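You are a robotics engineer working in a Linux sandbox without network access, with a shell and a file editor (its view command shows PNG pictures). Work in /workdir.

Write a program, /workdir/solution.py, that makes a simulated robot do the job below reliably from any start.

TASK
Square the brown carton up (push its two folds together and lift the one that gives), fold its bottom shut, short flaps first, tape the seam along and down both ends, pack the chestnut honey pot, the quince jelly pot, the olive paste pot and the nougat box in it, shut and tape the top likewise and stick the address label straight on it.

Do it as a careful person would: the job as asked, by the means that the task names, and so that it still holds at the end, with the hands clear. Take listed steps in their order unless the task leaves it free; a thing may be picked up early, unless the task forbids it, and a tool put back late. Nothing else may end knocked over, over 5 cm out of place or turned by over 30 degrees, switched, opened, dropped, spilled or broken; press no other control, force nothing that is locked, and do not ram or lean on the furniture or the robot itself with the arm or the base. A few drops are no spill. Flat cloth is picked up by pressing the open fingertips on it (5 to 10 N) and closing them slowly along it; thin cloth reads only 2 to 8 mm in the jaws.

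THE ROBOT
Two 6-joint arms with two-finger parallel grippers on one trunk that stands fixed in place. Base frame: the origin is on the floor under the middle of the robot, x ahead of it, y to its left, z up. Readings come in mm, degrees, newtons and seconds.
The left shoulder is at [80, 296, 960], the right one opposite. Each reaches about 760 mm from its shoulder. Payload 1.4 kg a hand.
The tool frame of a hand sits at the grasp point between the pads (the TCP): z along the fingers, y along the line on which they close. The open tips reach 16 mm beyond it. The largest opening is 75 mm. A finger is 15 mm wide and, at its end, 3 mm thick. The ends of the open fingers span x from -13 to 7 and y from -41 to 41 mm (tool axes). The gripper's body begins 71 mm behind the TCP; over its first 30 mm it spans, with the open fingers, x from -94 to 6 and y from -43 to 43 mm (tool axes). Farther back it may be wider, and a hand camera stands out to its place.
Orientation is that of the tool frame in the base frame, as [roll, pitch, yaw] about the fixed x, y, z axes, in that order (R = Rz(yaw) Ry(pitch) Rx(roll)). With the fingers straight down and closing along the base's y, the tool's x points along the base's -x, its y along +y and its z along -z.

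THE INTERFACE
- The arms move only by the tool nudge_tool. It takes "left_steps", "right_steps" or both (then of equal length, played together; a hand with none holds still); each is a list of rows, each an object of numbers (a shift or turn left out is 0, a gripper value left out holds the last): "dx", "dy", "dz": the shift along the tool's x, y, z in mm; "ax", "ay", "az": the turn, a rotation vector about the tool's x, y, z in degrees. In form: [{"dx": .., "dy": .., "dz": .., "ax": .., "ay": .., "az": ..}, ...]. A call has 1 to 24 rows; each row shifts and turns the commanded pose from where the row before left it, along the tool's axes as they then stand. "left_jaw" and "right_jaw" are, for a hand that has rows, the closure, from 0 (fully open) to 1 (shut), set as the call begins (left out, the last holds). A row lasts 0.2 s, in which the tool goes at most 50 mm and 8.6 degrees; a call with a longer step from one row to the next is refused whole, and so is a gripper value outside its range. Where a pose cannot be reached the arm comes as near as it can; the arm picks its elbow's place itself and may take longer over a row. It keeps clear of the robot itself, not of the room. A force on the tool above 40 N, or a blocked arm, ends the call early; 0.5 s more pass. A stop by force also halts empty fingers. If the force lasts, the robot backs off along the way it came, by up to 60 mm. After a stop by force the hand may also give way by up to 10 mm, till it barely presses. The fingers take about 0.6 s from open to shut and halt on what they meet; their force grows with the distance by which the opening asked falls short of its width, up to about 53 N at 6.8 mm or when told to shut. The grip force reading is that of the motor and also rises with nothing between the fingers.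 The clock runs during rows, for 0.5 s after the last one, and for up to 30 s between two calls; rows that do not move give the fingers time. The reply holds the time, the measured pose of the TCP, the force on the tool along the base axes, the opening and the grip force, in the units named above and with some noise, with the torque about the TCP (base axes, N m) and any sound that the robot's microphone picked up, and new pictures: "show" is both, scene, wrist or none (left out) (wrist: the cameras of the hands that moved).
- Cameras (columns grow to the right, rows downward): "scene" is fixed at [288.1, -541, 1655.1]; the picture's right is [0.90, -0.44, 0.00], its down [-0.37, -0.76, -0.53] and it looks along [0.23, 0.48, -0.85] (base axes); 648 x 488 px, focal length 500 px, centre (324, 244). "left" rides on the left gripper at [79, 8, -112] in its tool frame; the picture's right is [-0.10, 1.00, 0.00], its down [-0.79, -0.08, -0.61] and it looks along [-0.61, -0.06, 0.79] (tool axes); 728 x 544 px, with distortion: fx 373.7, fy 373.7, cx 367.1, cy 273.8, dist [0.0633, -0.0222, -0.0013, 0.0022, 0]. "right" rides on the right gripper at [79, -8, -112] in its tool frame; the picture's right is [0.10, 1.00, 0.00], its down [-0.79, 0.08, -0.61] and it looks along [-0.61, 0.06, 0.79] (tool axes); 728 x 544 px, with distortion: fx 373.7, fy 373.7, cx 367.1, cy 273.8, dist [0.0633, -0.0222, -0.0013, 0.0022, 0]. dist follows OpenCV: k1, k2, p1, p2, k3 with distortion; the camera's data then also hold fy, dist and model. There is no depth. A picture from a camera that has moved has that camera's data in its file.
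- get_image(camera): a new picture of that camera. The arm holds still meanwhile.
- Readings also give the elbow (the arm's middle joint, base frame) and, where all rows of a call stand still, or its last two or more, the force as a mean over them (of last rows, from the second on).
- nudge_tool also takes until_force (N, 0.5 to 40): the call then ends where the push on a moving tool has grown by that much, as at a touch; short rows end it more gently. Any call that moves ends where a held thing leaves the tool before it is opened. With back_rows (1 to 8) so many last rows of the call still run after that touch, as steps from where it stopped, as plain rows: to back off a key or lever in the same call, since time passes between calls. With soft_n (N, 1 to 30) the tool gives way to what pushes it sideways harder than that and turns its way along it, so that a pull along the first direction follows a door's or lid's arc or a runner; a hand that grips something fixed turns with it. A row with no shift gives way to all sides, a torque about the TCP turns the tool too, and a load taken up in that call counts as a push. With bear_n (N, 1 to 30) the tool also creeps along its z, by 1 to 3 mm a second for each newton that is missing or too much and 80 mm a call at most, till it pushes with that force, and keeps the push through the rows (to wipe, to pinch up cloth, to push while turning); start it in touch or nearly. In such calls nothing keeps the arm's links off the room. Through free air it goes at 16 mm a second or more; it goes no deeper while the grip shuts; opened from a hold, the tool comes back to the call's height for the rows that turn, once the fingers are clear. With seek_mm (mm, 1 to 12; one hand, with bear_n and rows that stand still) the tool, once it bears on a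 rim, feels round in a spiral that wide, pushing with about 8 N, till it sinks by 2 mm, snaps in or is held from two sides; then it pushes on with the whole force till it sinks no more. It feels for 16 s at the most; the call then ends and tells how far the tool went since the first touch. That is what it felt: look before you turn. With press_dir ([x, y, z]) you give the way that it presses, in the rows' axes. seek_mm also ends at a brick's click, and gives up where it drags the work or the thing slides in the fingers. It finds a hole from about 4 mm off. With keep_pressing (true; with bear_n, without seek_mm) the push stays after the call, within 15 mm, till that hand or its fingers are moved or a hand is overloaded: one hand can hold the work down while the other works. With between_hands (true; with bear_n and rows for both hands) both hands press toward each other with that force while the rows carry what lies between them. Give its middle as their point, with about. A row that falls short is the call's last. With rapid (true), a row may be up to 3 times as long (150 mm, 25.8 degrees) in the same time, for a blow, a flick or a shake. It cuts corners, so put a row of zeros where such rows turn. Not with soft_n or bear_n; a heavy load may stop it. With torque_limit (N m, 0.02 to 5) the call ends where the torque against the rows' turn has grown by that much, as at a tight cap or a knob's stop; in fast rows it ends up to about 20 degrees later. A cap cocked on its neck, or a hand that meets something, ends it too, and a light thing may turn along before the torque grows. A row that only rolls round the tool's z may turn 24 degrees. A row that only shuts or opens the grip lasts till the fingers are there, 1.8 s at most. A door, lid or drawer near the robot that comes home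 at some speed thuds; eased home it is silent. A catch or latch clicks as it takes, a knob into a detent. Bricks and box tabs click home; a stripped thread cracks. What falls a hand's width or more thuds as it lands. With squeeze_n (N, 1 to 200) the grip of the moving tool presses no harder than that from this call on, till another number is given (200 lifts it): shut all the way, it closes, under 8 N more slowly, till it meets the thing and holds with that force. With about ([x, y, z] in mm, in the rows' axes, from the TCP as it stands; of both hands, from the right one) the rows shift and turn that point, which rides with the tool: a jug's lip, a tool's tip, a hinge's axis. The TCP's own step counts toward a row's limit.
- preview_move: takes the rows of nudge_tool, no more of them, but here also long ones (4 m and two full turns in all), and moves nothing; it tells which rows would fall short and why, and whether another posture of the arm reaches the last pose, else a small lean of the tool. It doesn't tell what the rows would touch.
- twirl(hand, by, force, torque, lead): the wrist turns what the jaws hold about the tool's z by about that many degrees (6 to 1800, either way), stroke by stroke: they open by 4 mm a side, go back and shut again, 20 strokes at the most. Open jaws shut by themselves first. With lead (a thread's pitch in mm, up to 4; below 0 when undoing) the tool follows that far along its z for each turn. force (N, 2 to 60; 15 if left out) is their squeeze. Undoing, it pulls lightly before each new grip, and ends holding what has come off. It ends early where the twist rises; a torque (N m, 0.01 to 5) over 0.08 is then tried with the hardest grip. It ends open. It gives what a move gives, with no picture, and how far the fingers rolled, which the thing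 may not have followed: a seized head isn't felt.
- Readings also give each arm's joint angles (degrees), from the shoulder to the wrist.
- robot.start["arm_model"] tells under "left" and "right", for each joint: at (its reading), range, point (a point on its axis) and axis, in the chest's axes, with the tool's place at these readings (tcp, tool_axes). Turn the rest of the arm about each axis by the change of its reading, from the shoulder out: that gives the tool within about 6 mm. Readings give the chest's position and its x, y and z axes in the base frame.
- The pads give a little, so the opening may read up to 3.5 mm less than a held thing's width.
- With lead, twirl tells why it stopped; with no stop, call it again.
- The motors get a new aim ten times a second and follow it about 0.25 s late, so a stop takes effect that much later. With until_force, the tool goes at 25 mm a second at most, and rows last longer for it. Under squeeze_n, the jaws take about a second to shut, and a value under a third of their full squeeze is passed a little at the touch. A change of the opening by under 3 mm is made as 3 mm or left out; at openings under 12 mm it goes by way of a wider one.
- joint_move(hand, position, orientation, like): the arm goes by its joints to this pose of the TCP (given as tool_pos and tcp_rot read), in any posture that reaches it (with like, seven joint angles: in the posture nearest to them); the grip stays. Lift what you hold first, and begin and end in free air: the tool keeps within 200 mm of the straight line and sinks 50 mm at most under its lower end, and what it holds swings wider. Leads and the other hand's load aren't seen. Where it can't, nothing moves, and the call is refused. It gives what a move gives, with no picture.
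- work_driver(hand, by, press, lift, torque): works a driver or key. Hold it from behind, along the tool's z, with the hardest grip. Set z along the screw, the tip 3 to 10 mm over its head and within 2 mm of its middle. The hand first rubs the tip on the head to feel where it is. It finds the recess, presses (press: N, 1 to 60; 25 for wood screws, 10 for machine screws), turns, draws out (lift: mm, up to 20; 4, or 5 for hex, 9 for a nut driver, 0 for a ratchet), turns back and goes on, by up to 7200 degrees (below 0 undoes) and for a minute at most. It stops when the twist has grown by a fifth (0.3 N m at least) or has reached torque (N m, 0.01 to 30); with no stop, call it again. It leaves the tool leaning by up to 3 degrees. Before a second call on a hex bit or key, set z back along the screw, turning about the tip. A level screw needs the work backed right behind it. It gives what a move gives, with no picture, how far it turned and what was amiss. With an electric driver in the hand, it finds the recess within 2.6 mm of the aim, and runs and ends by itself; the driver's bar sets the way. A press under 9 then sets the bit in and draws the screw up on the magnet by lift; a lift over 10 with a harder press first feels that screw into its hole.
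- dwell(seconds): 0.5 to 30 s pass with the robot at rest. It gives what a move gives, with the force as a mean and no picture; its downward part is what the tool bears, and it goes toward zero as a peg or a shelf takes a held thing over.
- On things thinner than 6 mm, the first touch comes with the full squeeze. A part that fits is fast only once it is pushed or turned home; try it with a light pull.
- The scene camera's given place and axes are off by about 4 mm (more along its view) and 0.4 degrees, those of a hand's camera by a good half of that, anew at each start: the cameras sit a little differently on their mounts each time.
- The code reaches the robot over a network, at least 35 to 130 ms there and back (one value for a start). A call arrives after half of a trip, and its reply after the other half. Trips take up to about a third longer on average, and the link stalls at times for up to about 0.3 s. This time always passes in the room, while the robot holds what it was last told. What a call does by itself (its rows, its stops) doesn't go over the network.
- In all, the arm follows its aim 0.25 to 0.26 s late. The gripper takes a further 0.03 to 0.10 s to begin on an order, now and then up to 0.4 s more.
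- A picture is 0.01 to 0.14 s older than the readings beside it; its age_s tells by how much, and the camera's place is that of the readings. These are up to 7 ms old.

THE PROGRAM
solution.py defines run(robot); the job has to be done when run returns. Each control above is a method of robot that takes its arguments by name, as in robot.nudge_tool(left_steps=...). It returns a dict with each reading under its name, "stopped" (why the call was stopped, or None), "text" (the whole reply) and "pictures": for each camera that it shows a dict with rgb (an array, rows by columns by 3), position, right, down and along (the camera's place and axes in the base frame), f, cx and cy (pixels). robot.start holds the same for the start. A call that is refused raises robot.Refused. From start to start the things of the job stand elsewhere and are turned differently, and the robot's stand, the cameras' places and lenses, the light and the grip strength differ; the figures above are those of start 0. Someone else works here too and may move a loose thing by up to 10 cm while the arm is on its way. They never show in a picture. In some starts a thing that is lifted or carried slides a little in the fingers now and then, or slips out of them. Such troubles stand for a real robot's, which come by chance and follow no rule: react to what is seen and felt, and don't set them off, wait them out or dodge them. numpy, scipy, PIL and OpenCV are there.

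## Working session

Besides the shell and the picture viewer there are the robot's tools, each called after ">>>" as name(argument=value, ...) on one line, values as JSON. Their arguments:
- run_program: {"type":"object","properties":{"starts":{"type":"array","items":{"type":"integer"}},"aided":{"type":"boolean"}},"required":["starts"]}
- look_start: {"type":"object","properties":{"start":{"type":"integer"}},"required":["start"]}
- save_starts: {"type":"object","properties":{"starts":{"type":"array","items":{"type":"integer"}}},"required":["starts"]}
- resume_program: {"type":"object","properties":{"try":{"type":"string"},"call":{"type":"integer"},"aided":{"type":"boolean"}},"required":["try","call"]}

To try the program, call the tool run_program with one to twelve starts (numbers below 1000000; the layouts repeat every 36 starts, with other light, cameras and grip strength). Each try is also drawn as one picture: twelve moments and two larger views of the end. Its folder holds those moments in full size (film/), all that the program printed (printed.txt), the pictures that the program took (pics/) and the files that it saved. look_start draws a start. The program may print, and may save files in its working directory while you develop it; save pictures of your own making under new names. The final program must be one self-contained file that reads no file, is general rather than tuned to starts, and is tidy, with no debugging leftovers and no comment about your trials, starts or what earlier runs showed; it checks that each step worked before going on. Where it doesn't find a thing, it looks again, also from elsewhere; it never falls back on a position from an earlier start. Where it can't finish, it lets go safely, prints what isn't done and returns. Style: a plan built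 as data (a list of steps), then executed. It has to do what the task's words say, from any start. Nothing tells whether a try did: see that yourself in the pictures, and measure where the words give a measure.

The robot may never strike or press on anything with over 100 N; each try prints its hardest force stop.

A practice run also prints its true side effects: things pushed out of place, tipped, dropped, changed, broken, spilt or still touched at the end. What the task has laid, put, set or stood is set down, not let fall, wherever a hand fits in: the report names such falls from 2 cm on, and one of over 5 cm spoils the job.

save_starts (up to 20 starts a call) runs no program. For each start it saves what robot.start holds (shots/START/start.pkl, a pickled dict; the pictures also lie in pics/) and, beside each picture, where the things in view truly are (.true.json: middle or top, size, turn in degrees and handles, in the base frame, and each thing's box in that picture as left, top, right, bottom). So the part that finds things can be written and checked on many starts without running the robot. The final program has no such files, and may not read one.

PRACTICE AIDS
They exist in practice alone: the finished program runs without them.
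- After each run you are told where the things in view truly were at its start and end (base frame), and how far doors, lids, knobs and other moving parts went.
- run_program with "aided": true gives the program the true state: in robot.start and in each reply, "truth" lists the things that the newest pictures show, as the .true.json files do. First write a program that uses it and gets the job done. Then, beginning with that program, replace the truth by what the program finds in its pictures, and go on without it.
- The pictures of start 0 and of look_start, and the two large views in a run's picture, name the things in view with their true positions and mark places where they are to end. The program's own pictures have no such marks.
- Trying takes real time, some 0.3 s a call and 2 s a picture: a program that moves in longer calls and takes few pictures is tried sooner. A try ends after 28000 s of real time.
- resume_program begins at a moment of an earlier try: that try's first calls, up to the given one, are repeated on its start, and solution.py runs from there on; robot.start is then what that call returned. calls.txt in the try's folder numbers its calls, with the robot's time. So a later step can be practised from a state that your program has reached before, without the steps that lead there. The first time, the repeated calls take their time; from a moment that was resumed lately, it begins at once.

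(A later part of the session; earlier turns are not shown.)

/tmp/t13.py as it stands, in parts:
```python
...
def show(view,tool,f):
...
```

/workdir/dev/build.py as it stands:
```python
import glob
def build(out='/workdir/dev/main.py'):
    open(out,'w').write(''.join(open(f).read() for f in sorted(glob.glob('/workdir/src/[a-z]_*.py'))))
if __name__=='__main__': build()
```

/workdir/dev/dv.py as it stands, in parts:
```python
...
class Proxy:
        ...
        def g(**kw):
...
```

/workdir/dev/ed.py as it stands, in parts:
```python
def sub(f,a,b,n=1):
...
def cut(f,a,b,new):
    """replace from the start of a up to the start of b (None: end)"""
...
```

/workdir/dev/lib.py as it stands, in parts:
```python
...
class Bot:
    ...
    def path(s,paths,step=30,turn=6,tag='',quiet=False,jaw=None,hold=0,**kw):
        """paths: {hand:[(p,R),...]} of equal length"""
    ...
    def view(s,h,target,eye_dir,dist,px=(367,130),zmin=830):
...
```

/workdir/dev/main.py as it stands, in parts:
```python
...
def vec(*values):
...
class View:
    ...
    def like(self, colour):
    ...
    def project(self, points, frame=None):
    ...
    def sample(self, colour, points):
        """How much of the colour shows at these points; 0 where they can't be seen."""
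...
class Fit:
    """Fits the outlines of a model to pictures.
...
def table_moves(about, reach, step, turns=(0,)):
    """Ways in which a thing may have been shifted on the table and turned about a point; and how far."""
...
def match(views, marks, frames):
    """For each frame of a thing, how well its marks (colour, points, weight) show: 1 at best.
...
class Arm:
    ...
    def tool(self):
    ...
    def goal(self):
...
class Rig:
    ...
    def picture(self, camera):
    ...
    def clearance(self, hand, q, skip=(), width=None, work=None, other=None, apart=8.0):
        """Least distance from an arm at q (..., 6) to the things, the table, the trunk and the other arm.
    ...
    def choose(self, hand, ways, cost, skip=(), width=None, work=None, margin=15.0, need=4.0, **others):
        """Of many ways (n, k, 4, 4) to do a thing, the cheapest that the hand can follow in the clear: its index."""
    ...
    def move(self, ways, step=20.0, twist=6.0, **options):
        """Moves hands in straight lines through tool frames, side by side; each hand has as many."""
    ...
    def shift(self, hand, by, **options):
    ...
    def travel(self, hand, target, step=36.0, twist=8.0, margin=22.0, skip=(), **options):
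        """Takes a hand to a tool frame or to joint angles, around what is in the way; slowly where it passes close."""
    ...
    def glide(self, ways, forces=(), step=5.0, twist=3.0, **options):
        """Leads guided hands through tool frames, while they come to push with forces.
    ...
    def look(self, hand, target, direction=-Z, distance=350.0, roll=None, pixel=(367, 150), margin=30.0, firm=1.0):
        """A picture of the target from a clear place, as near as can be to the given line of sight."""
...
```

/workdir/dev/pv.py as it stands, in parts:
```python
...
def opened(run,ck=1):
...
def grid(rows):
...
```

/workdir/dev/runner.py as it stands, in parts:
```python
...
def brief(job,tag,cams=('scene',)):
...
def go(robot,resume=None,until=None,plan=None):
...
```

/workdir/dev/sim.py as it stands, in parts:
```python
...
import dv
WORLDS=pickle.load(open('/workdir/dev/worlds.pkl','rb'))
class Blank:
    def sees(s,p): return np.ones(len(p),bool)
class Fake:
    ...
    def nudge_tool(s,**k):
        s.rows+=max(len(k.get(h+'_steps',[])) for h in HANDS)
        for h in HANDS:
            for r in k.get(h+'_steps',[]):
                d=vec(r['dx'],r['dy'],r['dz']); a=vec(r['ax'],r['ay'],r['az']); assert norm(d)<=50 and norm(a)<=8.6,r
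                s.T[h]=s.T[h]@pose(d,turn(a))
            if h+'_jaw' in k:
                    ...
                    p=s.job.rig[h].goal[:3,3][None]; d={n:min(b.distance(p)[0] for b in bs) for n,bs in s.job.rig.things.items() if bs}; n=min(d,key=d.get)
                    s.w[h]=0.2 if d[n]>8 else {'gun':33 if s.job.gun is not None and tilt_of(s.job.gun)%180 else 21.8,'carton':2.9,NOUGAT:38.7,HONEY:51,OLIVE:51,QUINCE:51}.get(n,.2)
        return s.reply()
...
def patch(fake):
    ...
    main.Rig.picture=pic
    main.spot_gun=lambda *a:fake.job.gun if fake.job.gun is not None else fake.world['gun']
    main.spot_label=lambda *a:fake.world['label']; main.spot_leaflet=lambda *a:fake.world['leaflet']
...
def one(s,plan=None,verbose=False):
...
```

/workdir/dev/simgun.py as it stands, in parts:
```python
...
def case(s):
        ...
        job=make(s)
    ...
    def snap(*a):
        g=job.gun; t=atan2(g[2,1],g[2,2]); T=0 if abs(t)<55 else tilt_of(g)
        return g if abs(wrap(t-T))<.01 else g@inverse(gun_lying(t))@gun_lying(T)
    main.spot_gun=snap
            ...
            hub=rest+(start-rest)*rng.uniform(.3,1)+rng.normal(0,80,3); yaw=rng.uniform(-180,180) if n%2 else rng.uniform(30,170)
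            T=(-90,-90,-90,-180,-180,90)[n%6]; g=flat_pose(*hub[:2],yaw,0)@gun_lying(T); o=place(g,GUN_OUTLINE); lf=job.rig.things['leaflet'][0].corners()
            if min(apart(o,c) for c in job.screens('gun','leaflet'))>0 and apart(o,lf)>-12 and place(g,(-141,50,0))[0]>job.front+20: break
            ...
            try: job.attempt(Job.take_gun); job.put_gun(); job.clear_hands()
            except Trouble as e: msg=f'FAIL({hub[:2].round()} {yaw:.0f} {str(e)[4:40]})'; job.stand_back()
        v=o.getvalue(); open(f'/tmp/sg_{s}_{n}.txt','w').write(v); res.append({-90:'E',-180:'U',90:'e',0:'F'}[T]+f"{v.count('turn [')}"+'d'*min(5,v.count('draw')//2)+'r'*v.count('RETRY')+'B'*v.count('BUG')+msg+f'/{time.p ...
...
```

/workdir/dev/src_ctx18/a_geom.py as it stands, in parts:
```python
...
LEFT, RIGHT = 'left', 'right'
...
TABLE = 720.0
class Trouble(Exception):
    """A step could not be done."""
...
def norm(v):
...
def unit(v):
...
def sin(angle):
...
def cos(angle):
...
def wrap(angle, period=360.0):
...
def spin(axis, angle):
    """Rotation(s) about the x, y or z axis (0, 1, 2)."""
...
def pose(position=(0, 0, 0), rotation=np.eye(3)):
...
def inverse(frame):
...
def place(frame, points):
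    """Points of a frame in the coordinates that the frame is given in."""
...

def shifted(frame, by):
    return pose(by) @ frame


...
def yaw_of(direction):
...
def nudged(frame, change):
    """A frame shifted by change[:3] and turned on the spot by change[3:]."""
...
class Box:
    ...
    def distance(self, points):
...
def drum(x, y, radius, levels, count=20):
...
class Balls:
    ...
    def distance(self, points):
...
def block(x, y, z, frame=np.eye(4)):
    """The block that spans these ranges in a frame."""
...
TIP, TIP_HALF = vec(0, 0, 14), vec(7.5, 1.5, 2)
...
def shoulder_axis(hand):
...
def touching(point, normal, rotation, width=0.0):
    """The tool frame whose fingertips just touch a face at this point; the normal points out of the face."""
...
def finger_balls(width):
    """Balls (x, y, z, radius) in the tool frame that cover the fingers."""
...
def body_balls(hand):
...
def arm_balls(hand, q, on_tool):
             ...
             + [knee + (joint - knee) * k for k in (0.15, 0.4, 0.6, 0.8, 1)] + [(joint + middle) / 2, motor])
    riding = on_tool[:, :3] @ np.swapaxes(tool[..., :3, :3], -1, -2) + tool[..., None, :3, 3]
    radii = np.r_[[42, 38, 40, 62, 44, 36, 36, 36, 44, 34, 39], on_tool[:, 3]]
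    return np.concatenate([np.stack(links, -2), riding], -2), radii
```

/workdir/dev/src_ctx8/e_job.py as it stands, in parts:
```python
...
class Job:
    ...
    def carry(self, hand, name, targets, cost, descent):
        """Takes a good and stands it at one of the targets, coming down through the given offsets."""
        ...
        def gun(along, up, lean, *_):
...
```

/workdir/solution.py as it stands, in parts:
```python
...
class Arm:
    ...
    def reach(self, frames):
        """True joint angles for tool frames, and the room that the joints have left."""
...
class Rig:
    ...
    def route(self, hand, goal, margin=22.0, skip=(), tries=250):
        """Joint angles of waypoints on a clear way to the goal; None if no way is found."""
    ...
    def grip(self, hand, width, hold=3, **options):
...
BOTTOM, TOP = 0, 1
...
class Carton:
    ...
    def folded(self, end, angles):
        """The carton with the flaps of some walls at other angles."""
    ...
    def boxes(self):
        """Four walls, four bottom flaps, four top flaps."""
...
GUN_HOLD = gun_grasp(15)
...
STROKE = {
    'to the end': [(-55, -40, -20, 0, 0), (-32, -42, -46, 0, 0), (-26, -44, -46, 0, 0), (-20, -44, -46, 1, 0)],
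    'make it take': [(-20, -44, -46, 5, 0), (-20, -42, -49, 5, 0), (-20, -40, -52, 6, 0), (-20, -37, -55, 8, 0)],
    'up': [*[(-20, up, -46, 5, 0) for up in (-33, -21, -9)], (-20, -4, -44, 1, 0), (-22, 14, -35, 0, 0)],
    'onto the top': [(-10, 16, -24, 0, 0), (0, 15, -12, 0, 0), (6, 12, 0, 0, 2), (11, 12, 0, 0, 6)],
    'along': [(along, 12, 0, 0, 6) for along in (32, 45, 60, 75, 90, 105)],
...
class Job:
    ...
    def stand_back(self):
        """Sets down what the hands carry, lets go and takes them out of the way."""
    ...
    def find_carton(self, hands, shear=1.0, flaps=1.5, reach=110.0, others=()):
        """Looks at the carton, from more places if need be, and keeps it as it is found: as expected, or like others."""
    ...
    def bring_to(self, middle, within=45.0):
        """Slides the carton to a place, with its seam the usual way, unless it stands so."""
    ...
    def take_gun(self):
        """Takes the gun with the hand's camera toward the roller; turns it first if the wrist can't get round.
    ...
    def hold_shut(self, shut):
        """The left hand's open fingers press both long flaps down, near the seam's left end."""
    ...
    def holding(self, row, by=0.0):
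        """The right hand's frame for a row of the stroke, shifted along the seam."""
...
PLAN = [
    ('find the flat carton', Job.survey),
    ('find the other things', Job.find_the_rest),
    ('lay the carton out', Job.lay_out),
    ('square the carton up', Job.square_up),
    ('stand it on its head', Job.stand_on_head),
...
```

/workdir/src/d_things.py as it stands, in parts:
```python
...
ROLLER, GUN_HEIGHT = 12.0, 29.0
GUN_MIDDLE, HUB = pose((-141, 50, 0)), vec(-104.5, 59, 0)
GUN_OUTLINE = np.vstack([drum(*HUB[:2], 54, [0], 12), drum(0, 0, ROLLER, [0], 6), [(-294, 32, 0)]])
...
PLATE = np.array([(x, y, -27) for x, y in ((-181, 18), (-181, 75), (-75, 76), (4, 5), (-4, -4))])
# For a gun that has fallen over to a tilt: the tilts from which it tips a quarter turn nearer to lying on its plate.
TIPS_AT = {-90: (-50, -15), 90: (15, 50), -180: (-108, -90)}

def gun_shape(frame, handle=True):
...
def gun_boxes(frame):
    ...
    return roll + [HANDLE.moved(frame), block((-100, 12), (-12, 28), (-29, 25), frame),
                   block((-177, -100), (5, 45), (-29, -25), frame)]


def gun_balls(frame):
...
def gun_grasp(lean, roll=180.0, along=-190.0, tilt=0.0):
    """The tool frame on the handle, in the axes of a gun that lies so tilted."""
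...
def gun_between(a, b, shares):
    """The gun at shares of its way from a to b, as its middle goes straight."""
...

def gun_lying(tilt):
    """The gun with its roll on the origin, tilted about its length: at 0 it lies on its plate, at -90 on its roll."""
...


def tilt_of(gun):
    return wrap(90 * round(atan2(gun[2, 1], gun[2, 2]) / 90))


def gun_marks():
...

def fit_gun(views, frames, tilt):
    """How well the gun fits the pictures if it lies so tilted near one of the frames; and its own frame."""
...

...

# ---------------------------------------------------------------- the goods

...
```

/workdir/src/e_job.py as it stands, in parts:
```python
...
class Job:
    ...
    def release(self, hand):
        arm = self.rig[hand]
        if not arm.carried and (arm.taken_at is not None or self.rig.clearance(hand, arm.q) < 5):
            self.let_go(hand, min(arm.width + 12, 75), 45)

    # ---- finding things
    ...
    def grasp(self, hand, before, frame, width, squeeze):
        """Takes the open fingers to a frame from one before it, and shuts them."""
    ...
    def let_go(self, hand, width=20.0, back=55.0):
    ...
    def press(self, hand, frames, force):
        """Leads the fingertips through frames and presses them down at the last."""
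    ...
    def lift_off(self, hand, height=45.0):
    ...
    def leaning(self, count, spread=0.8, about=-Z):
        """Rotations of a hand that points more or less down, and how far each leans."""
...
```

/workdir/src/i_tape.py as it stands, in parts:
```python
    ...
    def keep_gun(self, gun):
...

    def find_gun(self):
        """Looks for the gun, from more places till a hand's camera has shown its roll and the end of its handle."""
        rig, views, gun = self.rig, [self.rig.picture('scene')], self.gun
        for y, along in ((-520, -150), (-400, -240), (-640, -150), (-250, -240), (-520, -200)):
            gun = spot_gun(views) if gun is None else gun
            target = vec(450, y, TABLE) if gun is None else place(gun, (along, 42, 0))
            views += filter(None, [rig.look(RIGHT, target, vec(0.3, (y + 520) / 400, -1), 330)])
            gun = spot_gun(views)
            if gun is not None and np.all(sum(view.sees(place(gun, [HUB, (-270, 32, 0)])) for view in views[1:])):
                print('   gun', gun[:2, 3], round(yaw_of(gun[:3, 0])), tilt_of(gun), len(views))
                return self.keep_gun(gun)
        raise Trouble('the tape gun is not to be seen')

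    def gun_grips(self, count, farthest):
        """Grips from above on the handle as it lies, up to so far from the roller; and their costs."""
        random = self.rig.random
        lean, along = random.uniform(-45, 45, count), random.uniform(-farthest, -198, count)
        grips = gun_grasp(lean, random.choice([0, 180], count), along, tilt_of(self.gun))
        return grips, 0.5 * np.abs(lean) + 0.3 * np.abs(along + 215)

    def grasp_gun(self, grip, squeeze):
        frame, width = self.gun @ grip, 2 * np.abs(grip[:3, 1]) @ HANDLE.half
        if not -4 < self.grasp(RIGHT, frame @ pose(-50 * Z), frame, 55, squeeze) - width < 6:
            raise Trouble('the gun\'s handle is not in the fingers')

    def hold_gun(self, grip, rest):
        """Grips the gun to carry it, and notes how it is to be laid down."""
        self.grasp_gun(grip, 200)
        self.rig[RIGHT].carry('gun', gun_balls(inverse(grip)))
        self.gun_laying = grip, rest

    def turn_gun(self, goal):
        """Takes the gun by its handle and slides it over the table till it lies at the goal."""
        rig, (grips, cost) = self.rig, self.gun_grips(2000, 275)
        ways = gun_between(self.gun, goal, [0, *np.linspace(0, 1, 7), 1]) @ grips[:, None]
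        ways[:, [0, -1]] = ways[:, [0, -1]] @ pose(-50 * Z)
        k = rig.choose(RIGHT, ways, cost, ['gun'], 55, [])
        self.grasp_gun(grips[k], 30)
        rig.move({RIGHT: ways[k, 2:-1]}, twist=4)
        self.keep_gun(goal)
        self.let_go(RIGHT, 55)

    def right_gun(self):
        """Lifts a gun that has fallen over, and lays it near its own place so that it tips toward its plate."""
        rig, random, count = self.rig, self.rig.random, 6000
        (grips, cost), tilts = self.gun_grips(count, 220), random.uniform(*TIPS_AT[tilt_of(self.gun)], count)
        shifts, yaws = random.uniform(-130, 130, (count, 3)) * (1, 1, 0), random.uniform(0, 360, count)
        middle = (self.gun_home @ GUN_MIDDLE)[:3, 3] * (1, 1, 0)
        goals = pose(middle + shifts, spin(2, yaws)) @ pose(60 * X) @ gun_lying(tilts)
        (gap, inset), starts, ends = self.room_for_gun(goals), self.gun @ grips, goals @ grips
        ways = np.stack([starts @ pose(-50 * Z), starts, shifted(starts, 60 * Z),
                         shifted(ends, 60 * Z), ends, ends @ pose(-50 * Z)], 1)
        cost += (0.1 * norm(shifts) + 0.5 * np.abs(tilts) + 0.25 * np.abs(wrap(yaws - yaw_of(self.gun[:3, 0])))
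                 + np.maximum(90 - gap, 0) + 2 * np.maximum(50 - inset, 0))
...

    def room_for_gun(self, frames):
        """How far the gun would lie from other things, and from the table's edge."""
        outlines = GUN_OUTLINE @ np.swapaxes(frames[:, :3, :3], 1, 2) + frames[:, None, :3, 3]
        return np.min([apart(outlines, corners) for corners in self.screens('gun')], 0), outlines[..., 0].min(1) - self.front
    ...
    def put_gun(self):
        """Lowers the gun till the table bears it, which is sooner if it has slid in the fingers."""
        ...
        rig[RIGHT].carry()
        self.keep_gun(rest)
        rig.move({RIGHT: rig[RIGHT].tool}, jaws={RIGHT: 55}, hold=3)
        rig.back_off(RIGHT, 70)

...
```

View /workdir/v/m.png

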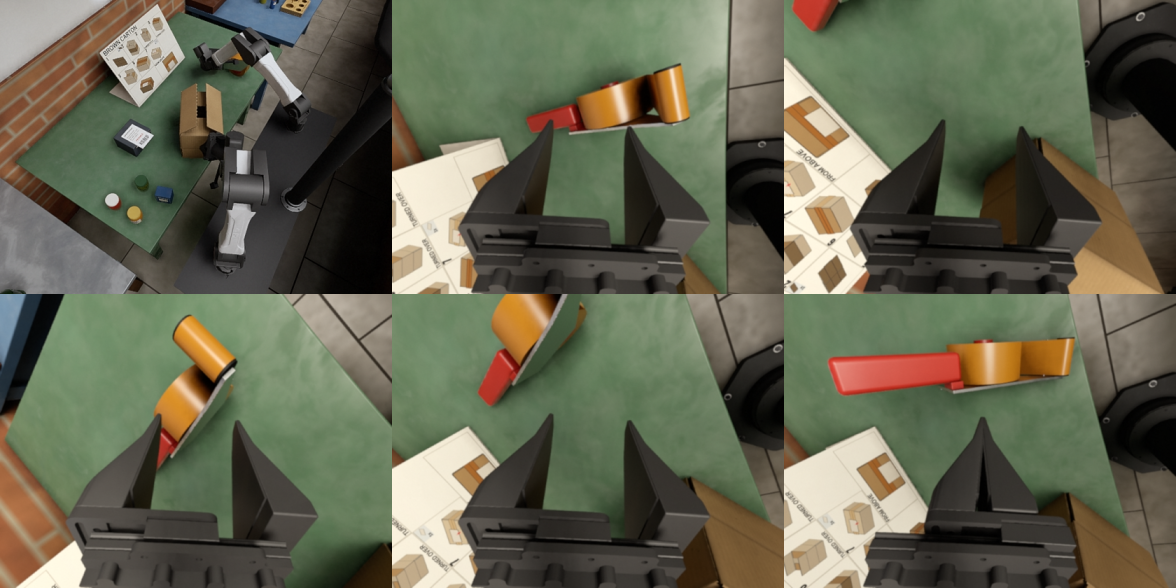

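```bash
cd /workdir && python - <<'E'
import sys; sys.path.insert(0,'dev')
from ed import *
sub('a_geom.py','''def shifted(frame, by):''','''def place_all(frames, points):
    return np.asarray(points, float) @ np.swapaxes(frames[..., :3, :3], -1, -2) + frames[..., None, :3, 3]


def shifted(frame, by):''')
sub('a_geom.py','''    riding = on_tool[:, :3] @ np.swapaxes(tool[..., :3, :3], -1, -2) + tool[..., None, :3, 3]
''','')
sub('a_geom.py','np.stack(links, -2), riding], -2)','np.stack(links, -2), place_all(tool, on_tool[:, :3])], -2)')
sub('e_job.py','''        if not arm.carried and (arm.taken_at is not None or self.rig.clearance(hand, arm.q) < 5):
            self.let_go(hand, min(arm.width + 12, 75), 45)
''','''        for back in (45, 35):
            if not arm.carried and (arm.taken_at is not None or self.rig.clearance(hand, arm.q) < 5):
                self.let_go(hand, min(arm.width + 12, 75), back)
''')
sub('d_things.py','block((-177, -100), (5, 45), (-29, -25), frame)','block((-181, -100), (10, 75), (-29, -25), frame)')
cut('d_things.py','def gun_lying(tilt):','def tilt_of','''def gun_lying(tilt, nose=22):
    """The gun with its roll on the origin, tilted about its length.

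    At 0 it lies on its plate. At -90 it stands on its roll, with its nose up by so many degrees.
    """
    height = TABLE + 54 * np.abs(sin(tilt)) + GUN_HEIGHT * np.abs(cos(tilt))
    hub = np.stack([0 * height, -33 * cos(tilt), height], -1)
    return pose(hub, spin(1, nose * np.minimum(sin(tilt), 0)) @ spin(0, tilt)) @ pose(-HUB)


''')
cut('d_things.py','def fit_gun(views, frames, tilt):','# ---------------------------------------------------------------- the goods','''def fit_gun(views, frames):
    """How well the gun fits the pictures near the best of these frames; and its own frame."""
    def shape(off):
        parts = gun_shape(nudged(hub, off) @ pose(-HUB))
        return {'gun': parts['tape'] + parts['red'][1:]} if tilt_of(hub) else parts
    best = frames[match(views, gun_marks(), frames).argmax()]
    frames = table_moves(place(best, HUB), 42, 6, range(-18, 19, 3))[0] @ best
    score = match(views, gun_marks(), frames)
    hub = frames[score.argmax()] @ pose(HUB)
    fit = Fit(shape, np.zeros(6), (12, 12, 2, 4, 4, 4) if tilt_of(hub) else (12, 12, 0.01, 0.01, 0.01, 4), views, 16,
              {'gun': [place(hub, PLATE - HUB)]})
    print('   tilt', tilt_of(hub), score.max().round(2), round(fit.quality, 2))
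    return fit.quality * score.max(), nudged(hub, fit.values) @ pose(-HUB)


def spot_gun(views):
    """The frame of the gun, whichever way up it lies on the table; None if it does not show."""
    spots = table_moves(0 * Z, 450, 8)[0] @ pose((450, -300, 0))
    score = match(views, [('gun', drum(0, 0, 15, (TABLE + 35, TABLE + 50), 4), 1)], spots)
    frames = (spots[np.argsort(-score)[:250], None] @ pose(rotation=spin(2, np.arange(0.0, 360, 6)))).reshape(-1, 4, 4)
    fits = [fit_gun(views, frames @ lying) for lying in (*map(gun_lying, (0, *TIPS_AT)), gun_lying(-90, -47))]
    quality, frame = max(fits, key=lambda one: one[0])
    return frame if quality > 0.3 else None


''')
cut('i_tape.py','    def gun_grips(self','    def room_for_gun','''    def gun_grips(self, count, farthest):
        """Grips from above on the gun as it lies, up to so far from the roller; and their costs.

        A gun that stands on its edge is gripped across its roll, any other by its handle.
        """
        random, tilt = self.rig.random, tilt_of(self.gun)
        along = random.uniform(*((-125, -90) if tilt % 180 else (-farthest, -195)), count)
        lean = random.uniform(-1, 1, count) * (70 if tilt % 180 else 45)
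        grips = gun_grasp(lean - np.degrees(np.arcsin(self.gun[2, 0])), random.choice([0, 180], count), along, tilt)
        balls = np.vstack([finger_balls(self.gun_width() + 28), body_balls(RIGHT)])
        gap = np.min([box.distance(place_all(grips, balls[:, :3])) - balls[:, 3] for box in gun_boxes(np.eye(4))], (0, 2))
        return grips[gap > 7], (0.5 * np.abs(lean) + 0.3 * np.abs(along - HUB[0]) + 3 * np.maximum(10 - gap, 0))[gap > 7]

    def gun_width(self):
        return 54 if tilt_of(self.gun) % 180 else 21

    def grasp_gun(self, grip, squeeze):
        frame, width = self.gun @ grip, self.gun_width()
        if abs(self.grasp(RIGHT, frame @ pose(-50 * Z), frame, width + 34, squeeze) - width) > 5:
            raise Trouble('the gun is not in the fingers')

    def hold_gun(self, grip, rest):
        """Grips the gun to carry it, and notes how it is to be laid down."""
        self.grasp_gun(grip, 200)
        self.rig[RIGHT].carry('gun', gun_balls(inverse(grip)))
        self.gun_laying = grip, rest

    def turn_gun(self, goal):
        """Grips the gun and slides it over the table till it lies at the goal."""
        rig, (grips, cost) = self.rig, self.gun_grips(2500, 275)
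        ways = gun_between(self.gun, goal, [0, *np.linspace(0, 1, 7), 1]) @ grips[:, None]
        ways[:, [0, -1]] = ways[:, [0, -1]] @ pose(-50 * Z)
        k = rig.choose(RIGHT, ways, cost, ['gun'], 60, [])
        self.grasp_gun(grips[k], 30)
        rig.move({RIGHT: ways[k, 2:-1]}, twist=4)
        self.keep_gun(goal)
        self.let_go(RIGHT, self.gun_width() + 34)

    def right_gun(self):
        """Lifts a gun that has fallen over, and lays it where it has room to tip toward its plate."""
        rig, random, (grips, cost) = self.rig, self.rig.random, self.gun_grips(12000, 235)
        tilts, yaws = random.uniform(*TIPS_AT[tilt_of(self.gun)], len(grips)), random.uniform(0, 360, len(grips))
        shifts = random.uniform((-180, -120, 0), (80, 140, 0), (len(grips), 3))
        goals = pose(place(self.gun_home, HUB) * (1, 1, 0) + shifts, spin(2, yaws)) @ pose(50 * X) @ gun_lying(tilts)
        (gap, inset), starts, ends = self.room_for_gun(goals), self.gun @ grips, goals @ grips
        ways = np.stack([starts @ pose(-50 * Z), starts, shifted(starts, 60 * Z),
                         shifted(ends, 60 * Z), ends, ends @ pose(-60 * Z)], 1)
        away = norm(place_all(goals, [(-200, 32, 0)])[:, 0, :2] - shoulder_axis(RIGHT)[:2])
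        cost += (np.abs(tilts) + 0.25 * np.abs(wrap(yaws - yaw_of(self.gun[:3, 0]))) + 0.5 * np.maximum(away - 450, 0)
                 + np.maximum(90 - gap, 0) + 2 * np.maximum(40 - inset, 0))
        k = rig.choose(RIGHT, ways, cost, ['gun'], 70, [])
        print('right', rig.chosen, tilts[k].round(), yaws[k].round(), shifts[k], gap[k].round(), inset[k].round(), away[k].round())
        self.hold_gun(grips[k], goals[k])
        rig.shift(RIGHT, 60 * Z, step=10)
        self.put_gun()

    def draw_gun(self, shift):
        """The fingertips press on the gun a little beyond its hub and draw it over the table."""
        rig, top, (rotation, lean) = self.rig, place(self.gun, HUB), self.leaning(2000, 1.2)
        top += (top[2] - TABLE - 5) * Z - 22 * unit(shift)
        ways = np.stack([touching(top + by, Z, rotation) for by in (45 * Z, 0 * Z, shift / 2, shift, shift + 45 * Z)], 1)
        way = ways[rig.choose(RIGHT, ways, lean, ['gun'], 0, [])]
        rig.travel(RIGHT, way[0], jaws={RIGHT: 0}, margin=15)
        self.press(RIGHT, way[:2], 10)
        for frame in way[2:-1]:
            rig.glide({RIGHT: frame}, {RIGHT: -10 * Z})
            print('   draw', rig[RIGHT].force, place(rig[RIGHT].tool, TIP) - top)
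        self.keep_gun(shifted(self.gun, shift))
        self.lift_off(RIGHT)

''')
sub('i_tape.py','GUN_OUTLINE @ np.swapaxes(frames[:, :3, :3], 1, 2) + frames[:, None, :3, 3]','place_all(frames, GUN_OUTLINE)')
sub('i_tape.py','''        self.keep_gun(rest)
        rig.move({RIGHT: rig[RIGHT].tool}, jaws={RIGHT: 55}, hold=3)
''','''        rig.move({RIGHT: rig[RIGHT].tool}, jaws={RIGHT: self.gun_width() + 34}, hold=3)
        self.keep_gun(rest)
''')
E
python dev/build.py; cat > /tmp/t5.py <<'E'
import sys; sys.path.insert(0,'/workdir/dev')
from pv import *
import io,contextlib
rows=[]
for r,s,ks,w in ((116,273,(513,515,517,519,523),55),(116,273,(560,562,564,566,568),0),(115,246,(439,441,443,445,447),12),(115,250,(501,503,505,507,509),0),(115,229,(535,537,539,541,543),0),(115,249,(526,528,530,532,534),0)):
    job,pic,_=opened(f'{r}_start{s}'); vs=[pic(k,w) for k in ks]
    for n in (2,5):
        o=io.StringIO(); t=time.process_time()
        with contextlib.redirect_stdout(o): g=spot_gun(vs[:n])
        print(s,n,f'{time.process_time()-t:.1f}s',o.getvalue().replace('   tilt','').replace('\n',' |').replace('.0 ',' '),None if g is None else ((g@GUN_MIDDLE)[:3,3].round().tolist(),round(yaw_of(g[:3,0])),round(np.degrees(np.arcsin(g[2,0])))))
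E
export OPENBLAS_NUM_THREADS=1; python /tmp/t5.py; sed -i "s/'gun':33 if/'gun':54 if/" dev/sim.py; cd dev; N=12 timeout 300 python simgun.py 30 21 8 13
```

```text
273 2 1.1s  0 0.4 0 | -90 0.4 0 | 90 0.4 0 | -180 0.47 0 | -90 0.4 0 | None
273 5 2.5s  0 0.45 0.15 | -90 0.52 0.62 | 90 0.5 0.4 | -180 0.47 0 | -90 0.44 0 | ([497.0, -589.0, 768.0], -174, 22)
273 2 1.1s  0 0.47 0.09 | -90 0.52 0.24 | 90 0.53 0.17 | -180 0.5 0.08 | -90 0.59 0.71 | ([450.0, -578.0, 808.0], 157, -49)
273 5 2.5s  0 0.44 0.15 | -90 0.53 0.22 | 90 0.49 0.36 | -180 0.48 0.1 | -90 0.64 0.75 | ([448.0, -578.0, 807.0], 157, -48)
246 2 1.1s  0 0.52 0.14 | -90 0.72 0.55 | 90 0.67 0.51 | -180 0.52 0.22 | -90 0.43 0.13 | ([483.0, -510.0, 769.0], 69, 22)
246 5 2.5s  0 0.59 0.19 | -90 0.8 0.74 | 90 0.68 0.36 | -180 0.55 0.1 | -90 0.5 0.55 | ([484.0, -507.0, 768.0], 71, 22)
250 2 1.0s  0 0.54 0.18 | -90 0.8 0.83 | 90 0.59 0.47 | -180 0.54 0.35 | -90 0.58 0.45 | ([579.0, -471.0, 768.0], 122, 22)
250 5 2.4s  0 0.61 0.18 | -90 0.84 0.82 | 90 0.63 0.34 | -180 0.51 0.23 | -90 0.57 0.26 | ([579.0, -472.0, 768.0], 122, 22)
229 2 1.1s  0 0.47 0.21 | -90 0.58 0.19 | 90 0.68 0.25 | -180 0.79 0.92 | -90 0.58 0.19 | ([507.0, -509.0, 746.0], 145, 3)
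229 5 2.4s  0 0.41 0.15 | -90 0.49 0.16 | 90 0.64 0.25 | -180 0.8 0.92 | -90 0.52 0.35 | ([507.0, -510.0, 745.0], 145, 3)
249 2 1.0s  0 0.66 0.37 | -90 0.81 0.95 | 90 0.69 0.4 | -180 0.62 0.59 | -90 0.66 0.22 | ([683.0, -409.0, 767.0], 90, 24)
249 5 2.4s  0 0.64 0.44 | -90 0.82 0.94 | 90 0.69 0.4 | -180 0.63 0.38 | -90 0.62 0.19 | ([682.0, -407.0, 767.0], 90, 24)
30 first1 0.9s: E4rrrrBBBBFAIL([ 653. -436.] 140 x 0 is out of bounds for axis 0 with)/4s E4rrrrBBBBFAIL([ 522. -243.] 33 x 0 is out of bounds for axis 0 with)/4s E4rrrrBBBBFAIL([ 625. -319.] 97 x 0 is out of bounds for axis 0 with)/4s U32drrrrFAIL([ 581. -452.] -62 gun does not come to lie where the h)/69s U18rrrrBBBFAIL([ 733. -345.] 55 x 0 is out of bounds for axis 0 with)/36s e4rrrrBBBBFAIL([ 664. -367.] 108 x 0 is out of bounds for axis 0 with)/4s E4rrrrBBBBFAIL([ 615. -411.] 54 x 0 is out of bounds for axis 0 with)/4s E4rrrrBBBBFAIL([ 420. -324.] 166 x 0 is out of bounds for axis 0 with)/4s E4rrrrBBBBFAIL([ 613. -271.] 81 x 0 is out of bounds for axis 0 with)/4s U25rrrrBFAIL([ 771. -352.] 28 x 0 is out of bounds for axis 0 with)/51s U15drrrrBBBFAIL([ 689. -394.] 89 x 0 is out of bounds for axis 0 with)/27s e4rrrrBBBBFAIL([ 628. -453.] 118 x 0 is out of bounds for axis 0 with)/4s
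21 first1 0.9s: E4rrrrBBBBFAIL([ 656. -518.] 118 x 0 is out of bounds for axis 0 with)/4s E4rrrrBBBBFAIL([ 471. -442.] 63 x 0 is out of bounds for axis 0 with)/4s E4rrrrBBBBFAIL([ 586. -567.] 150 x 0 is out of bounds for axis 0 with)/4s U6drrrrBBBBFAIL([ 552. -473.] -86 x 0 is out of bounds for axis 0 with)/8s U5rrrrBBBBFAIL([ 466. -469.] 107 x 0 is out of bounds for axis 0 with)/6s e4rrrrBBBBFAIL([ 567. -467.] -81 x 0 is out of bounds for axis 0 with)/4s E4rrrrBBBBFAIL([ 614. -476.] 111 x 0 is out of bounds for axis 0 with)/4s E4rrrrBBBBFAIL([ 426. -420.] -176 x 0 is out of bounds for axis 0 with)/4s E4rrrrBBBBFAIL([ 642. -274.] 113 x 0 is out of bounds for axis 0 with)/4s U5rrrrBBBBFAIL([ 476. -434.] -145 x 0 is out of bounds for axis 0 with)/6s U6rrrrBBBBFAIL([ 541. -473.] 36 x 0 is out of bounds for axis 0 with)/8s e4rrrrBBBBFAIL([ 531. -432.] 27 x 0 is out of bounds for axis 0 with)/4s
8 first1 0.9s: E4rrrrBBBBFAIL([ 411. -478.] 152 x 0 is out of bounds for axis 0 with)/4s E4rrrrBBBBFAIL([ 447. -295.] -8 x 0 is out of bounds for axis 0 with)/4s E4rrrrBBBBFAIL([ 507. -304.] 144 x 0 is out of bounds for axis 0 with)/4s U6drrrrBBBBFAIL([ 586. -477.] -174 x 0 is out of bounds for axis 0 with)/8s U6rrrrBBBBFAIL([ 494. -357.] 93 x 0 is out of bounds for axis 0 with)/9s e4rrrrBBBBFAIL([ 361. -365.] -145 x 0 is out of bounds for axis 0 with)/4s E4rrrrBBBBFAIL([ 646. -437.] 37 x 0 is out of bounds for axis 0 with)/4s E4rrrrBBBBFAIL([ 503. -465.] -45 x 0 is out of bounds for axis 0 with)/4s E4rrrrBBBBFAIL([ 602. -283.] 69 x 0 is out of bounds for axis 0 with)/4s U10drrrrBBBBFAIL([ 534. -456.] -93 x 0 is out of bounds for axis 0 with)/17s U6rrrrBBBBFAIL([ 469. -413.] 155 x 0 is out of bounds for axis 0 with)/8s e4rrrrBBBBFAIL([ 545. -430.] -24 x 0 is out of bounds for axis 0 with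)/4s
13 first1 0.9s: E4rrrrBBBBFAIL([ 334. -252.] 41 x 0 is out of bounds for axis 0 with)/4s E4rrrrBBBBFAIL([ 522. -437.] 114 x 0 is out of bounds for axis 0 with)/4s E4rrrrBBBBFAIL([ 527. -543.] 139 x 0 is out of bounds for axis 0 with)/4s U5rrrrBBBBFAIL([ 591. -380.] 86 x 0 is out of bounds for axis 0 with)/6s U5rrrrBBBBFAIL([ 636. -341.] 94 x 0 is out of bounds for axis 0 with)/6s e4rrrrBBBBFAIL([ 458. -392.] 160 x 0 is out of bounds for axis 0 with)/4s E4rrrrBBBBFAIL([ 421. -309.] 122 x 0 is out of bounds for axis 0 with)/4s E4rrrrBBBBFAIL([ 587. -323.] -29 x 0 is out of bounds for axis 0 with)/4s E4rrrrBBBBFAIL([ 538. -396.] 75 x 0 is out of bounds for axis 0 with)/4s U5rrrrBBBBFAIL([ 478. -492.] 19 x 0 is out of bounds for axis 0 with)/6s U5rrrrBBBBFAIL([ 529. -466.] 101 x 0 is out of bounds for axis 0 with)/6s e4rrrrBBBBFAIL([ 507. -383.] 83 x 0 is out of bounds for axis 0 with)/4s
```

```bash
cd /workdir && python - <<'E'
import sys; sys.path.insert(0,'dev')
from ed import *
sub('i_tape.py','finger_balls(self.gun_width() + 28)','finger_balls(self.gun_width() + 34)')
sub('/workdir/dev/simgun.py',"msg=f'FAIL({hub[:2].round()} {yaw:.0f} {str(e)[4:40]})'","msg=f'FAIL({str(e)[4:20]})'")
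E
python dev/build.py; cat > /tmp/t6.py <<'E'
import sys; sys.path.insert(0,'/workdir/dev')
from pv import *
job,pic,_=opened('116_start273'); vs=[pic(k,55) for k in (513,515,519)]+[pic(562,0)]
r=[]
for v in vs:
    c=v.project(np.array([[490,-588,780]]))[0].astype(int); s=70 if v.camera=='scene' else 150
    im=(np.dstack([v.hidden*.6,v.like('tape'),v.like('red')])*255).astype(np.uint8); im=cv2.copyMakeBorder(im,*[400]*4,0); c+=400
    r.append(cv2.resize(im[c[1]-s:c[1]+s,c[0]-s:c[0]+s],(260,260)))
grid([r]); print(job.rig.casts); print(vs[1].colours[180,350:560:20].round(2))
E
python /tmp/t6.py
```

```text
{'scene': array([0. , 0. , 4.7]), 'right': array([ 0. , -0.1,  4.8]), 'left': array([-0. ,  0. ,  4.9])}
[[ 0.4 -0.8 -0.3]
 [ 0.4 -0.9  0. ]
 [ 0.4 -1.2  0.1]
 [ 0.2 -0.4  0.3]
 [ 0.2 -0.2  0.3]
 [ 0.7 -1.8 -1. ]
 [ 0.3 -0.1 -3.3]
 [ 0.7 -1.4 -0.9]
 [ 0.4 -1.1  0.1]
 [ 0.3 -0.5  0.3]
 [-0.2 -0.2  0.2]]
```

View /workdir/v/m.png

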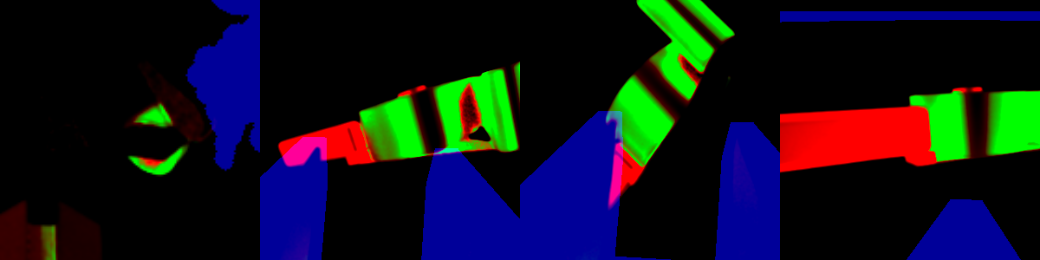

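```bash
cd /workdir && grep -h -B4 "   gun .* 0.0 [0-9]" runs/116_*/log.txt | grep "tilt 0\|gun" | awk '/tilt/{printf "%s*%s ",$3,$4} /gun/{printf "v%s; ",$NF}'; python - <<'E'
import sys; sys.path.insert(0,'dev')
from ed import *
cut('d_things.py','def spot_gun(views):','# ---------------------------------------------------------------- the goods','''def spot_gun(views):
    """How well the gun shows, whichever way up it lies on the table; and its frame."""
    spots = table_moves(0 * Z, 450, 8)[0] @ pose((450, -300, 0))
    points = place_all(spots, drum(0, 0, 15, (TABLE + 35, TABLE + 50), 4))
    spots = spots[np.argsort(-sum(view.sample('gun', points).mean(1) for view in views))[:300]]
    frames = (spots[:, None] @ pose(rotation=spin(2, np.arange(0.0, 360, 6)))).reshape(-1, 4, 4)
    fits = [fit_gun(views, frames @ lying) for lying in (*map(gun_lying, (0, *TIPS_AT)), gun_lying(-90, -47))]
    return max(fits, key=lambda one: one[0])


''')
cut('i_tape.py','    def find_gun(self):','    def gun_grips','''    def find_gun(self):
        """Looks for the gun, from more places till it fits well and a hand's camera has shown it from end to end."""
        rig, views = self.rig, [self.rig.picture('scene')]
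        quality, gun = spot_gun(views) if self.gun is None else (1, self.gun)
        for y, along, enough in ((-520, -150, .5), (-400, -220, .42), (-640, -150, .35), (-250, -220, .3), (-520, -180, .25)):
            target = place(gun, (along, 42, 0)) if quality > 0.25 else vec(500, y, TABLE)
            views += filter(None, [rig.look(RIGHT, target, vec(0.3, (y + 520) / 400, -1), 330)])
            quality, gun = spot_gun(views)
            if quality > enough and np.all(sum(view.sees(place(gun, [HUB, (-270, 32, 0)])) for view in views[1:])):
                print('   gun', gun[:2, 3], round(yaw_of(gun[:3, 0])), tilt_of(gun), len(views), round(quality, 2))
                return self.keep_gun(gun)
        raise Trouble('the tape gun is not to be seen')

''')
sub('/workdir/dev/sim.py',"main.spot_gun=lambda *a:fake.job.gun if fake.job.gun is not None else fake.world['gun']","main.spot_gun=lambda *a:(1,fake.job.gun if fake.job.gun is not None else fake.world['gun'])")
sub('/workdir/dev/simgun.py',"return g if abs(wrap(t-T))<.01 else g@inverse(gun_lying(t))@gun_lying(T)","return 1,(g if abs(wrap(t-T))<.01 else g@inverse(gun_lying(t))@gun_lying(T))")
E
python dev/build.py; export OPENBLAS_NUM_THREADS=1; sed -i 's/g=spot_gun/_,g=spot_gun/; s/for n in (2,5)/for n in (2,)/' /tmp/t5.py; echo; python /tmp/t5.py; cd dev; N=12 timeout 300 python simgun.py 30 21 8 13
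```

```text
0.82*0.87 v2; 0.82*0.87 v2; 0.84*0.85 v3; 0.7*0.6 v3; 0.81*0.93 v2; 0.86*0.88 v3; 0.86*0.88 v3; 0.84*0.84 v3; 0.83*0.88 v2; 0.85*0.87 v2; 0.84*0.86 v3; 0.86*0.86 v3; 0.8*0.82 v2; 0.66*0.75 v2; 0.52*0.6 v3; 
273 2 1.4s  0 0.35 0.2 | -90 0.4 0.66 | 90 0.42 0.54 | -180 0.45 0.25 | -90 0.37 0.28 | ([493.0, -591.0, 770.0], -174, 21)
273 2 1.4s  0 0.46 0.07 | -90 0.52 0.24 | 90 0.52 0.18 | -180 0.52 0.12 | -90 0.59 0.71 | ([450.0, -578.0, 808.0], 157, -49)
246 2 1.4s  0 0.52 0.14 | -90 0.72 0.55 | 90 0.67 0.51 | -180 0.52 0.22 | -90 0.54 0.03 | ([483.0, -510.0, 769.0], 69, 22)
250 2 1.4s  0 0.54 0.31 | -90 0.8 0.83 | 90 0.59 0.47 | -180 0.54 0.26 | -90 0.58 0.45 | ([579.0, -471.0, 768.0], 122, 22)
229 2 1.3s  0 0.59 0.47 | -90 0.58 0.19 | 90 0.69 0.24 | -180 0.81 0.93 | -90 0.57 0.19 | ([507.0, -509.0, 746.0], 145, 3)
249 2 1.3s  0 0.66 0.37 | -90 0.81 0.95 | 90 0.69 0.4 | -180 0.62 0.59 | -90 0.66 0.22 | ([683.0, -409.0, 767.0], 90, 24)
30 first1 1.0s: E2d/4s E6drrr/26s E3d/5s U8dddr/25s U11r/24s e32dddddrrrrFAIL(gun does not com)/46s E2/3s E6d/7s E3d/5s U4/7s U9dddr/19s e4d/5s
21 first1 1.0s: E4d/7s E2/3s E3d/5s U7d/15s U2/4s e7ddddd/9s E3d/5s E1/2s E3d/5s U3/6s U5/10s e10dddddr/12s
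8 first1 1.0s: E2/3s E3d/9s E2/3s U5d/12s U3/7s e5/7s E2/3s E2/3s E2/3s U3d/7s U4/7s e19dddddrrrrFAIL(gun does not com)/26s
13 first1 1.0s: E2/3s E1/2s E2/3s U3d/6s U3/5s e4/4s E2/3s E1/2s E2/3s U3d/6s U3/5s e6dd/7s/workdir/dev/main.py:42: RuntimeWarning: invalid value encountered in divide
  return np.asarray(v, float) / norm(v)[..., None]
```

```bash
cd /workdir; cmp solution.py dev/solution_110.py && echo fallback in place; for f in 30_1 30_4 8_11; do echo == $f; grep "   gun\|RETRY\|^right\|WHY" /tmp/sg_$f.txt | sed 's/  */ /g' | cut -c1-110 | head -16; done
```

```text
fallback in place
== 30_1
 gun [ 584.9 -202.6] 33 -90.0 2 1
 WHY right reach 572 of 5177 per pt [2298 2298 2298 1363 1315 1198]
 WHY right reach 327 of 1068 per pt [512 512 512 512 512 485 410 327 343]
 WHY right reach 468 of 1030 per pt [481 481 481 481 481 481 481 473 468]
 WHY right reach 489 of 1089 per pt [489 489 489 489 489 489 489 489 489]
 WHY right reach 638 of 2000 per pt [721 820 828 814 706]
RETRY the right hand has no room at [ 515. -230. 882.]
 gun [ 584.9 -202.6] 33 -90.0 2 1
 WHY right reach 567 of 5156 per pt [2329 2329 2329 1318 1279 1173]
 WHY right reach 311 of 1088 per pt [492 492 492 492 492 459 392 311 321]
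 WHY right reach 459 of 1082 per pt [481 481 481 481 481 481 481 467 459]
 WHY right reach 477 of 1047 per pt [477 477 477 477 477 477 477 477 477]
 WHY right reach 575 of 2000 per pt [681 777 796 760 652]
RETRY the right hand has no room at [ 511. -224. 884.]
 gun [ 584.9 -202.6] 33 -90.0 2 1
 WHY right reach 594 of 5058 per pt [2244 2244 2244 1320 1276 1199]
== 30_4
 gun [ 719. -206.8] 55 -180.0 2 1
 WHY right reach 23 of 6826 per pt [2298 2122 1526 1002 858 667]
 gun [ 648.1 -277.1] 55 -180.0 2 1
 WHY right reach 358 of 6902 per pt [5511 6023 5485 1019 872 691]
 gun [ 648.1 -277.1] 55 -180.0 2 1
 WHY right reach 395 of 6859 per pt [5524 6018 5507 1014 894 688]
 gun [ 648.1 -277.1] 55 -180.0 2 1
 WHY right reach 347 of 6946 per pt [5515 6055 5493 1005 882 671]
 gun [ 648.1 -277.1] 55 -180.0 2 1
 WHY right reach 330 of 6893 per pt [5530 6041 5509 968 829 649]
 gun [ 648.1 -277.1] 55 -180.0 2 1
 WHY right reach 376 of 6901 per pt [5517 6064 5506 990 867 699]
 gun [ 648.1 -277.1] 55 -180.0 2 1
 WHY right reach 345 of 6825 per pt [5433 5961 5410 972 849 666]
 gun [ 648.1 -277.1] 55 -180.0 2 1
 WHY right reach 336 of 6876 per pt [5523 6023 5493 986 858 658]
== 8_11
 gun [ 434.7 -420. ] -126 90.0 2 1
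 WHY right reach 11 of 86 per pt [86 86 86 15 13 13]
 WHY right reach 0 of 16 per pt [16 16 16 16 16 6 4 0 0]
 gun [ 355.7 -546.9] -126 90.0 2 1
 WHY right reach 0 of 80 per pt [11 60 61 16 14 18]
 WHY right reach 0 of 25 per pt [ 2 15 10 4 2 2 0 0 0]
 WHY right reach 0 of 16 per pt [ 2 12 8 6 4 3 2 2 0]
 gun [ 339.8 -572.3] -126 90.0 2 1
 WHY right reach 0 of 92 per pt [ 4 11 11 17 12 9]
 WHY right reach 0 of 17 per pt [1 2 2 2 2 1 0 0 0]
 gun [ 317.7 -607.8] -126 90.0 2 1
 WHY right reach 1 of 99 per pt [ 1 10 10 16 14 8]
 WHY right reach 0 of 18 per pt [0 2 2 2 1 1 1 1 1]
 WHY right reach 0 of 15 per pt [0 0 0 0 0 0 0 0 0]
 WHY right reach 0 of 18 per pt [0 2 2 2 2 2 2 1 0]
 gun [ 302.9 -631.5] -126 90.0 2 1
```

```bash
cd /workdir && python - <<'E'
import sys; sys.path.insert(0,'dev')
from ed import *
sub('d_things.py',"TIPS_AT = {-90: (-50, -15), 90: (15, 50), -180: (-108, -90)}","TIPS_AT = {ON_EDGE: (-50, -15), PLATE_UP: (-108, -95)}")
sub('d_things.py',"# For a gun that has fallen over to a tilt: the tilts from which it tips a quarter turn nearer to lying on its plate.\n",
"# Tilts about its length at which a fallen gun comes to rest, and from which it tips a quarter turn back.\nON_EDGE, PLATE_UP = -90, -180\n")
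cut('d_things.py','''    """The gun with its roll on the origin, tilted''','    height = TABLE + 54','''    """The gun on the table with its roll over the origin. On its edge it has its nose up by so many degrees."""
''')
sub('d_things.py',"spin(1, nose * np.minimum(sin(tilt), 0))","spin(1, nose * sin(tilt))")
sub('d_things.py',"    fits = [fit_gun(views, frames @ lying) for lying in (*map(gun_lying, (0, *TIPS_AT)), gun_lying(-90, -47))]","    fits = [fit_gun(views, frames @ gun_lying(*way_up)) for way_up in ([0], [ON_EDGE], [ON_EDGE, -47], [PLATE_UP])]")
sub('i_tape.py','tilt % 180','tilt == ON_EDGE',3)
sub('i_tape.py','tilt_of(self.gun) % 180','tilt_of(self.gun) == ON_EDGE')
sub('i_tape.py','''        shifts = random.uniform((-180, -120, 0), (80, 140, 0), (len(grips), 3))
        goals = pose(place(self.gun_home, HUB) * (1, 1, 0) + shifts, spin(2, yaws)) @ pose(50 * X) @ gun_lying(tilts)
''','''        spots = place(self.gun_home, HUB) * Y + random.uniform((self.front + 90, -120, 0), (580, 140, 0), (len(grips), 3))
        goals = pose(spots, spin(2, yaws)) @ pose(50 * X) @ gun_lying(tilts)
''')
sub('i_tape.py','shifts[k], gap','spots[k], gap')
E
python dev/build.py; export OPENBLAS_NUM_THREADS=1; sed -i 's/(-90,-90,-90,-180,-180,90)/(-90,-90,-90,-180,-180,-90)/' dev/simgun.py; cd dev;  N=12 timeout 300 python simgun.py 30 21 2>&1 | cut -c1-300; python -c "
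from sim import *
print([(k,int(w['spot'][1]),int(w['front']),(w['gun']@GUN_MIDDLE)[:2,3].astype(int).tolist()) for k,w in (WORLDS.items() if isinstance(WORLDS,dict) else enumerate(WORLDS)) if w['spot'][1]>-90])"
```

```text
30 first1 1.0s: E6dd/8s E6drrr/24s E3d/5s U8ddr/23s U12r/24s E6dd/8s E2/3s E5d/6s E3d/5s U9r/18s U4d/7s E4dd/6s
21 first1 1.0s: E3d/6s E2/3s E3d/5s U4d/7s U2/4s E2/3s E3d/5s E1/2s E3d/5s U2/4s U4/7s E2/3s
[(0, -71, 300, [530, -392]), (5, -72, 250, [494, -414]), (6, -73, 155, [423, -420]), (8, -50, 250, [456, -418]), (10, -22, 155, [456, -360]), (11, -43, 200, [390, -380]), (14, -60, 250, [496, -418]), (16, -80, 200, [425, -432]), (18, -80, 200, [412, -436]), (26, -55, 300, [519, -422]), (28, -48, 200, [448, -408]), (30, -49, 350, [616, -433])]
```

```bash
cd /workdir && cat > dev/stub_drop.py <<'E'
import os; os.environ['OPENBLAS_NUM_THREADS']='1'
import sys; sys.path.insert(0,'/workdir/dev')
from runner import *
def drop(job,k):
    rig=job.rig; job.bring_to(job.bench); ajar=job.carton; job.take_gun(); job.gun_hold=GUN_HOLD
    if k==0: job.hold_shut(ajar.folded(BOTTOM,dict.fromkeys(range(4),90)))
    q=rig[RIGHT].reach(shifted(job.holding(STROKE['to the end'][0]),-75*Z*(k%2)))[0]
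    if k>1:
        way=[rig[RIGHT].q_goal]+rig.route(RIGHT,q,8); q=way[-2]+(q-way[-2])*rig.random.uniform(.4,.9)
    rig.travel(RIGHT,q,step=25,twist=6)
    with suppress(Trouble): rig.grip(RIGHT,26,hold=5); rig.grip(RIGHT,0,hold=4)
    rig.things['carton']+=ajar.boxes(); job.stand_back(); brief(job,'drop')
    job.find_carton([RIGHT],1,8,others=[ajar])
_fg=Job.find_gun
def fg(job):
    try: _fg(job)
    finally:
        t=next((v for n,v in job.rig.robot.truth.items() if 'gun' in n and 'centre' in v),{})
        print('   true',job.rig.robot.n,t.get('centre'),t.get('yaw'),t.get('tilt'),'mine',job.gun is not None and (job.gun@GUN_MIDDLE)[:3,3].round())
Job.find_gun=fg
def run(robot): go(robot,plan=PLAN[:9]+[('practice drop',drop,k) for k in range(5)]+PLAN[9:10]+PLAN[-2:])
E
cp dev/stub_drop.py solution.py; python dev/build.py
```

```text
(no output)
```

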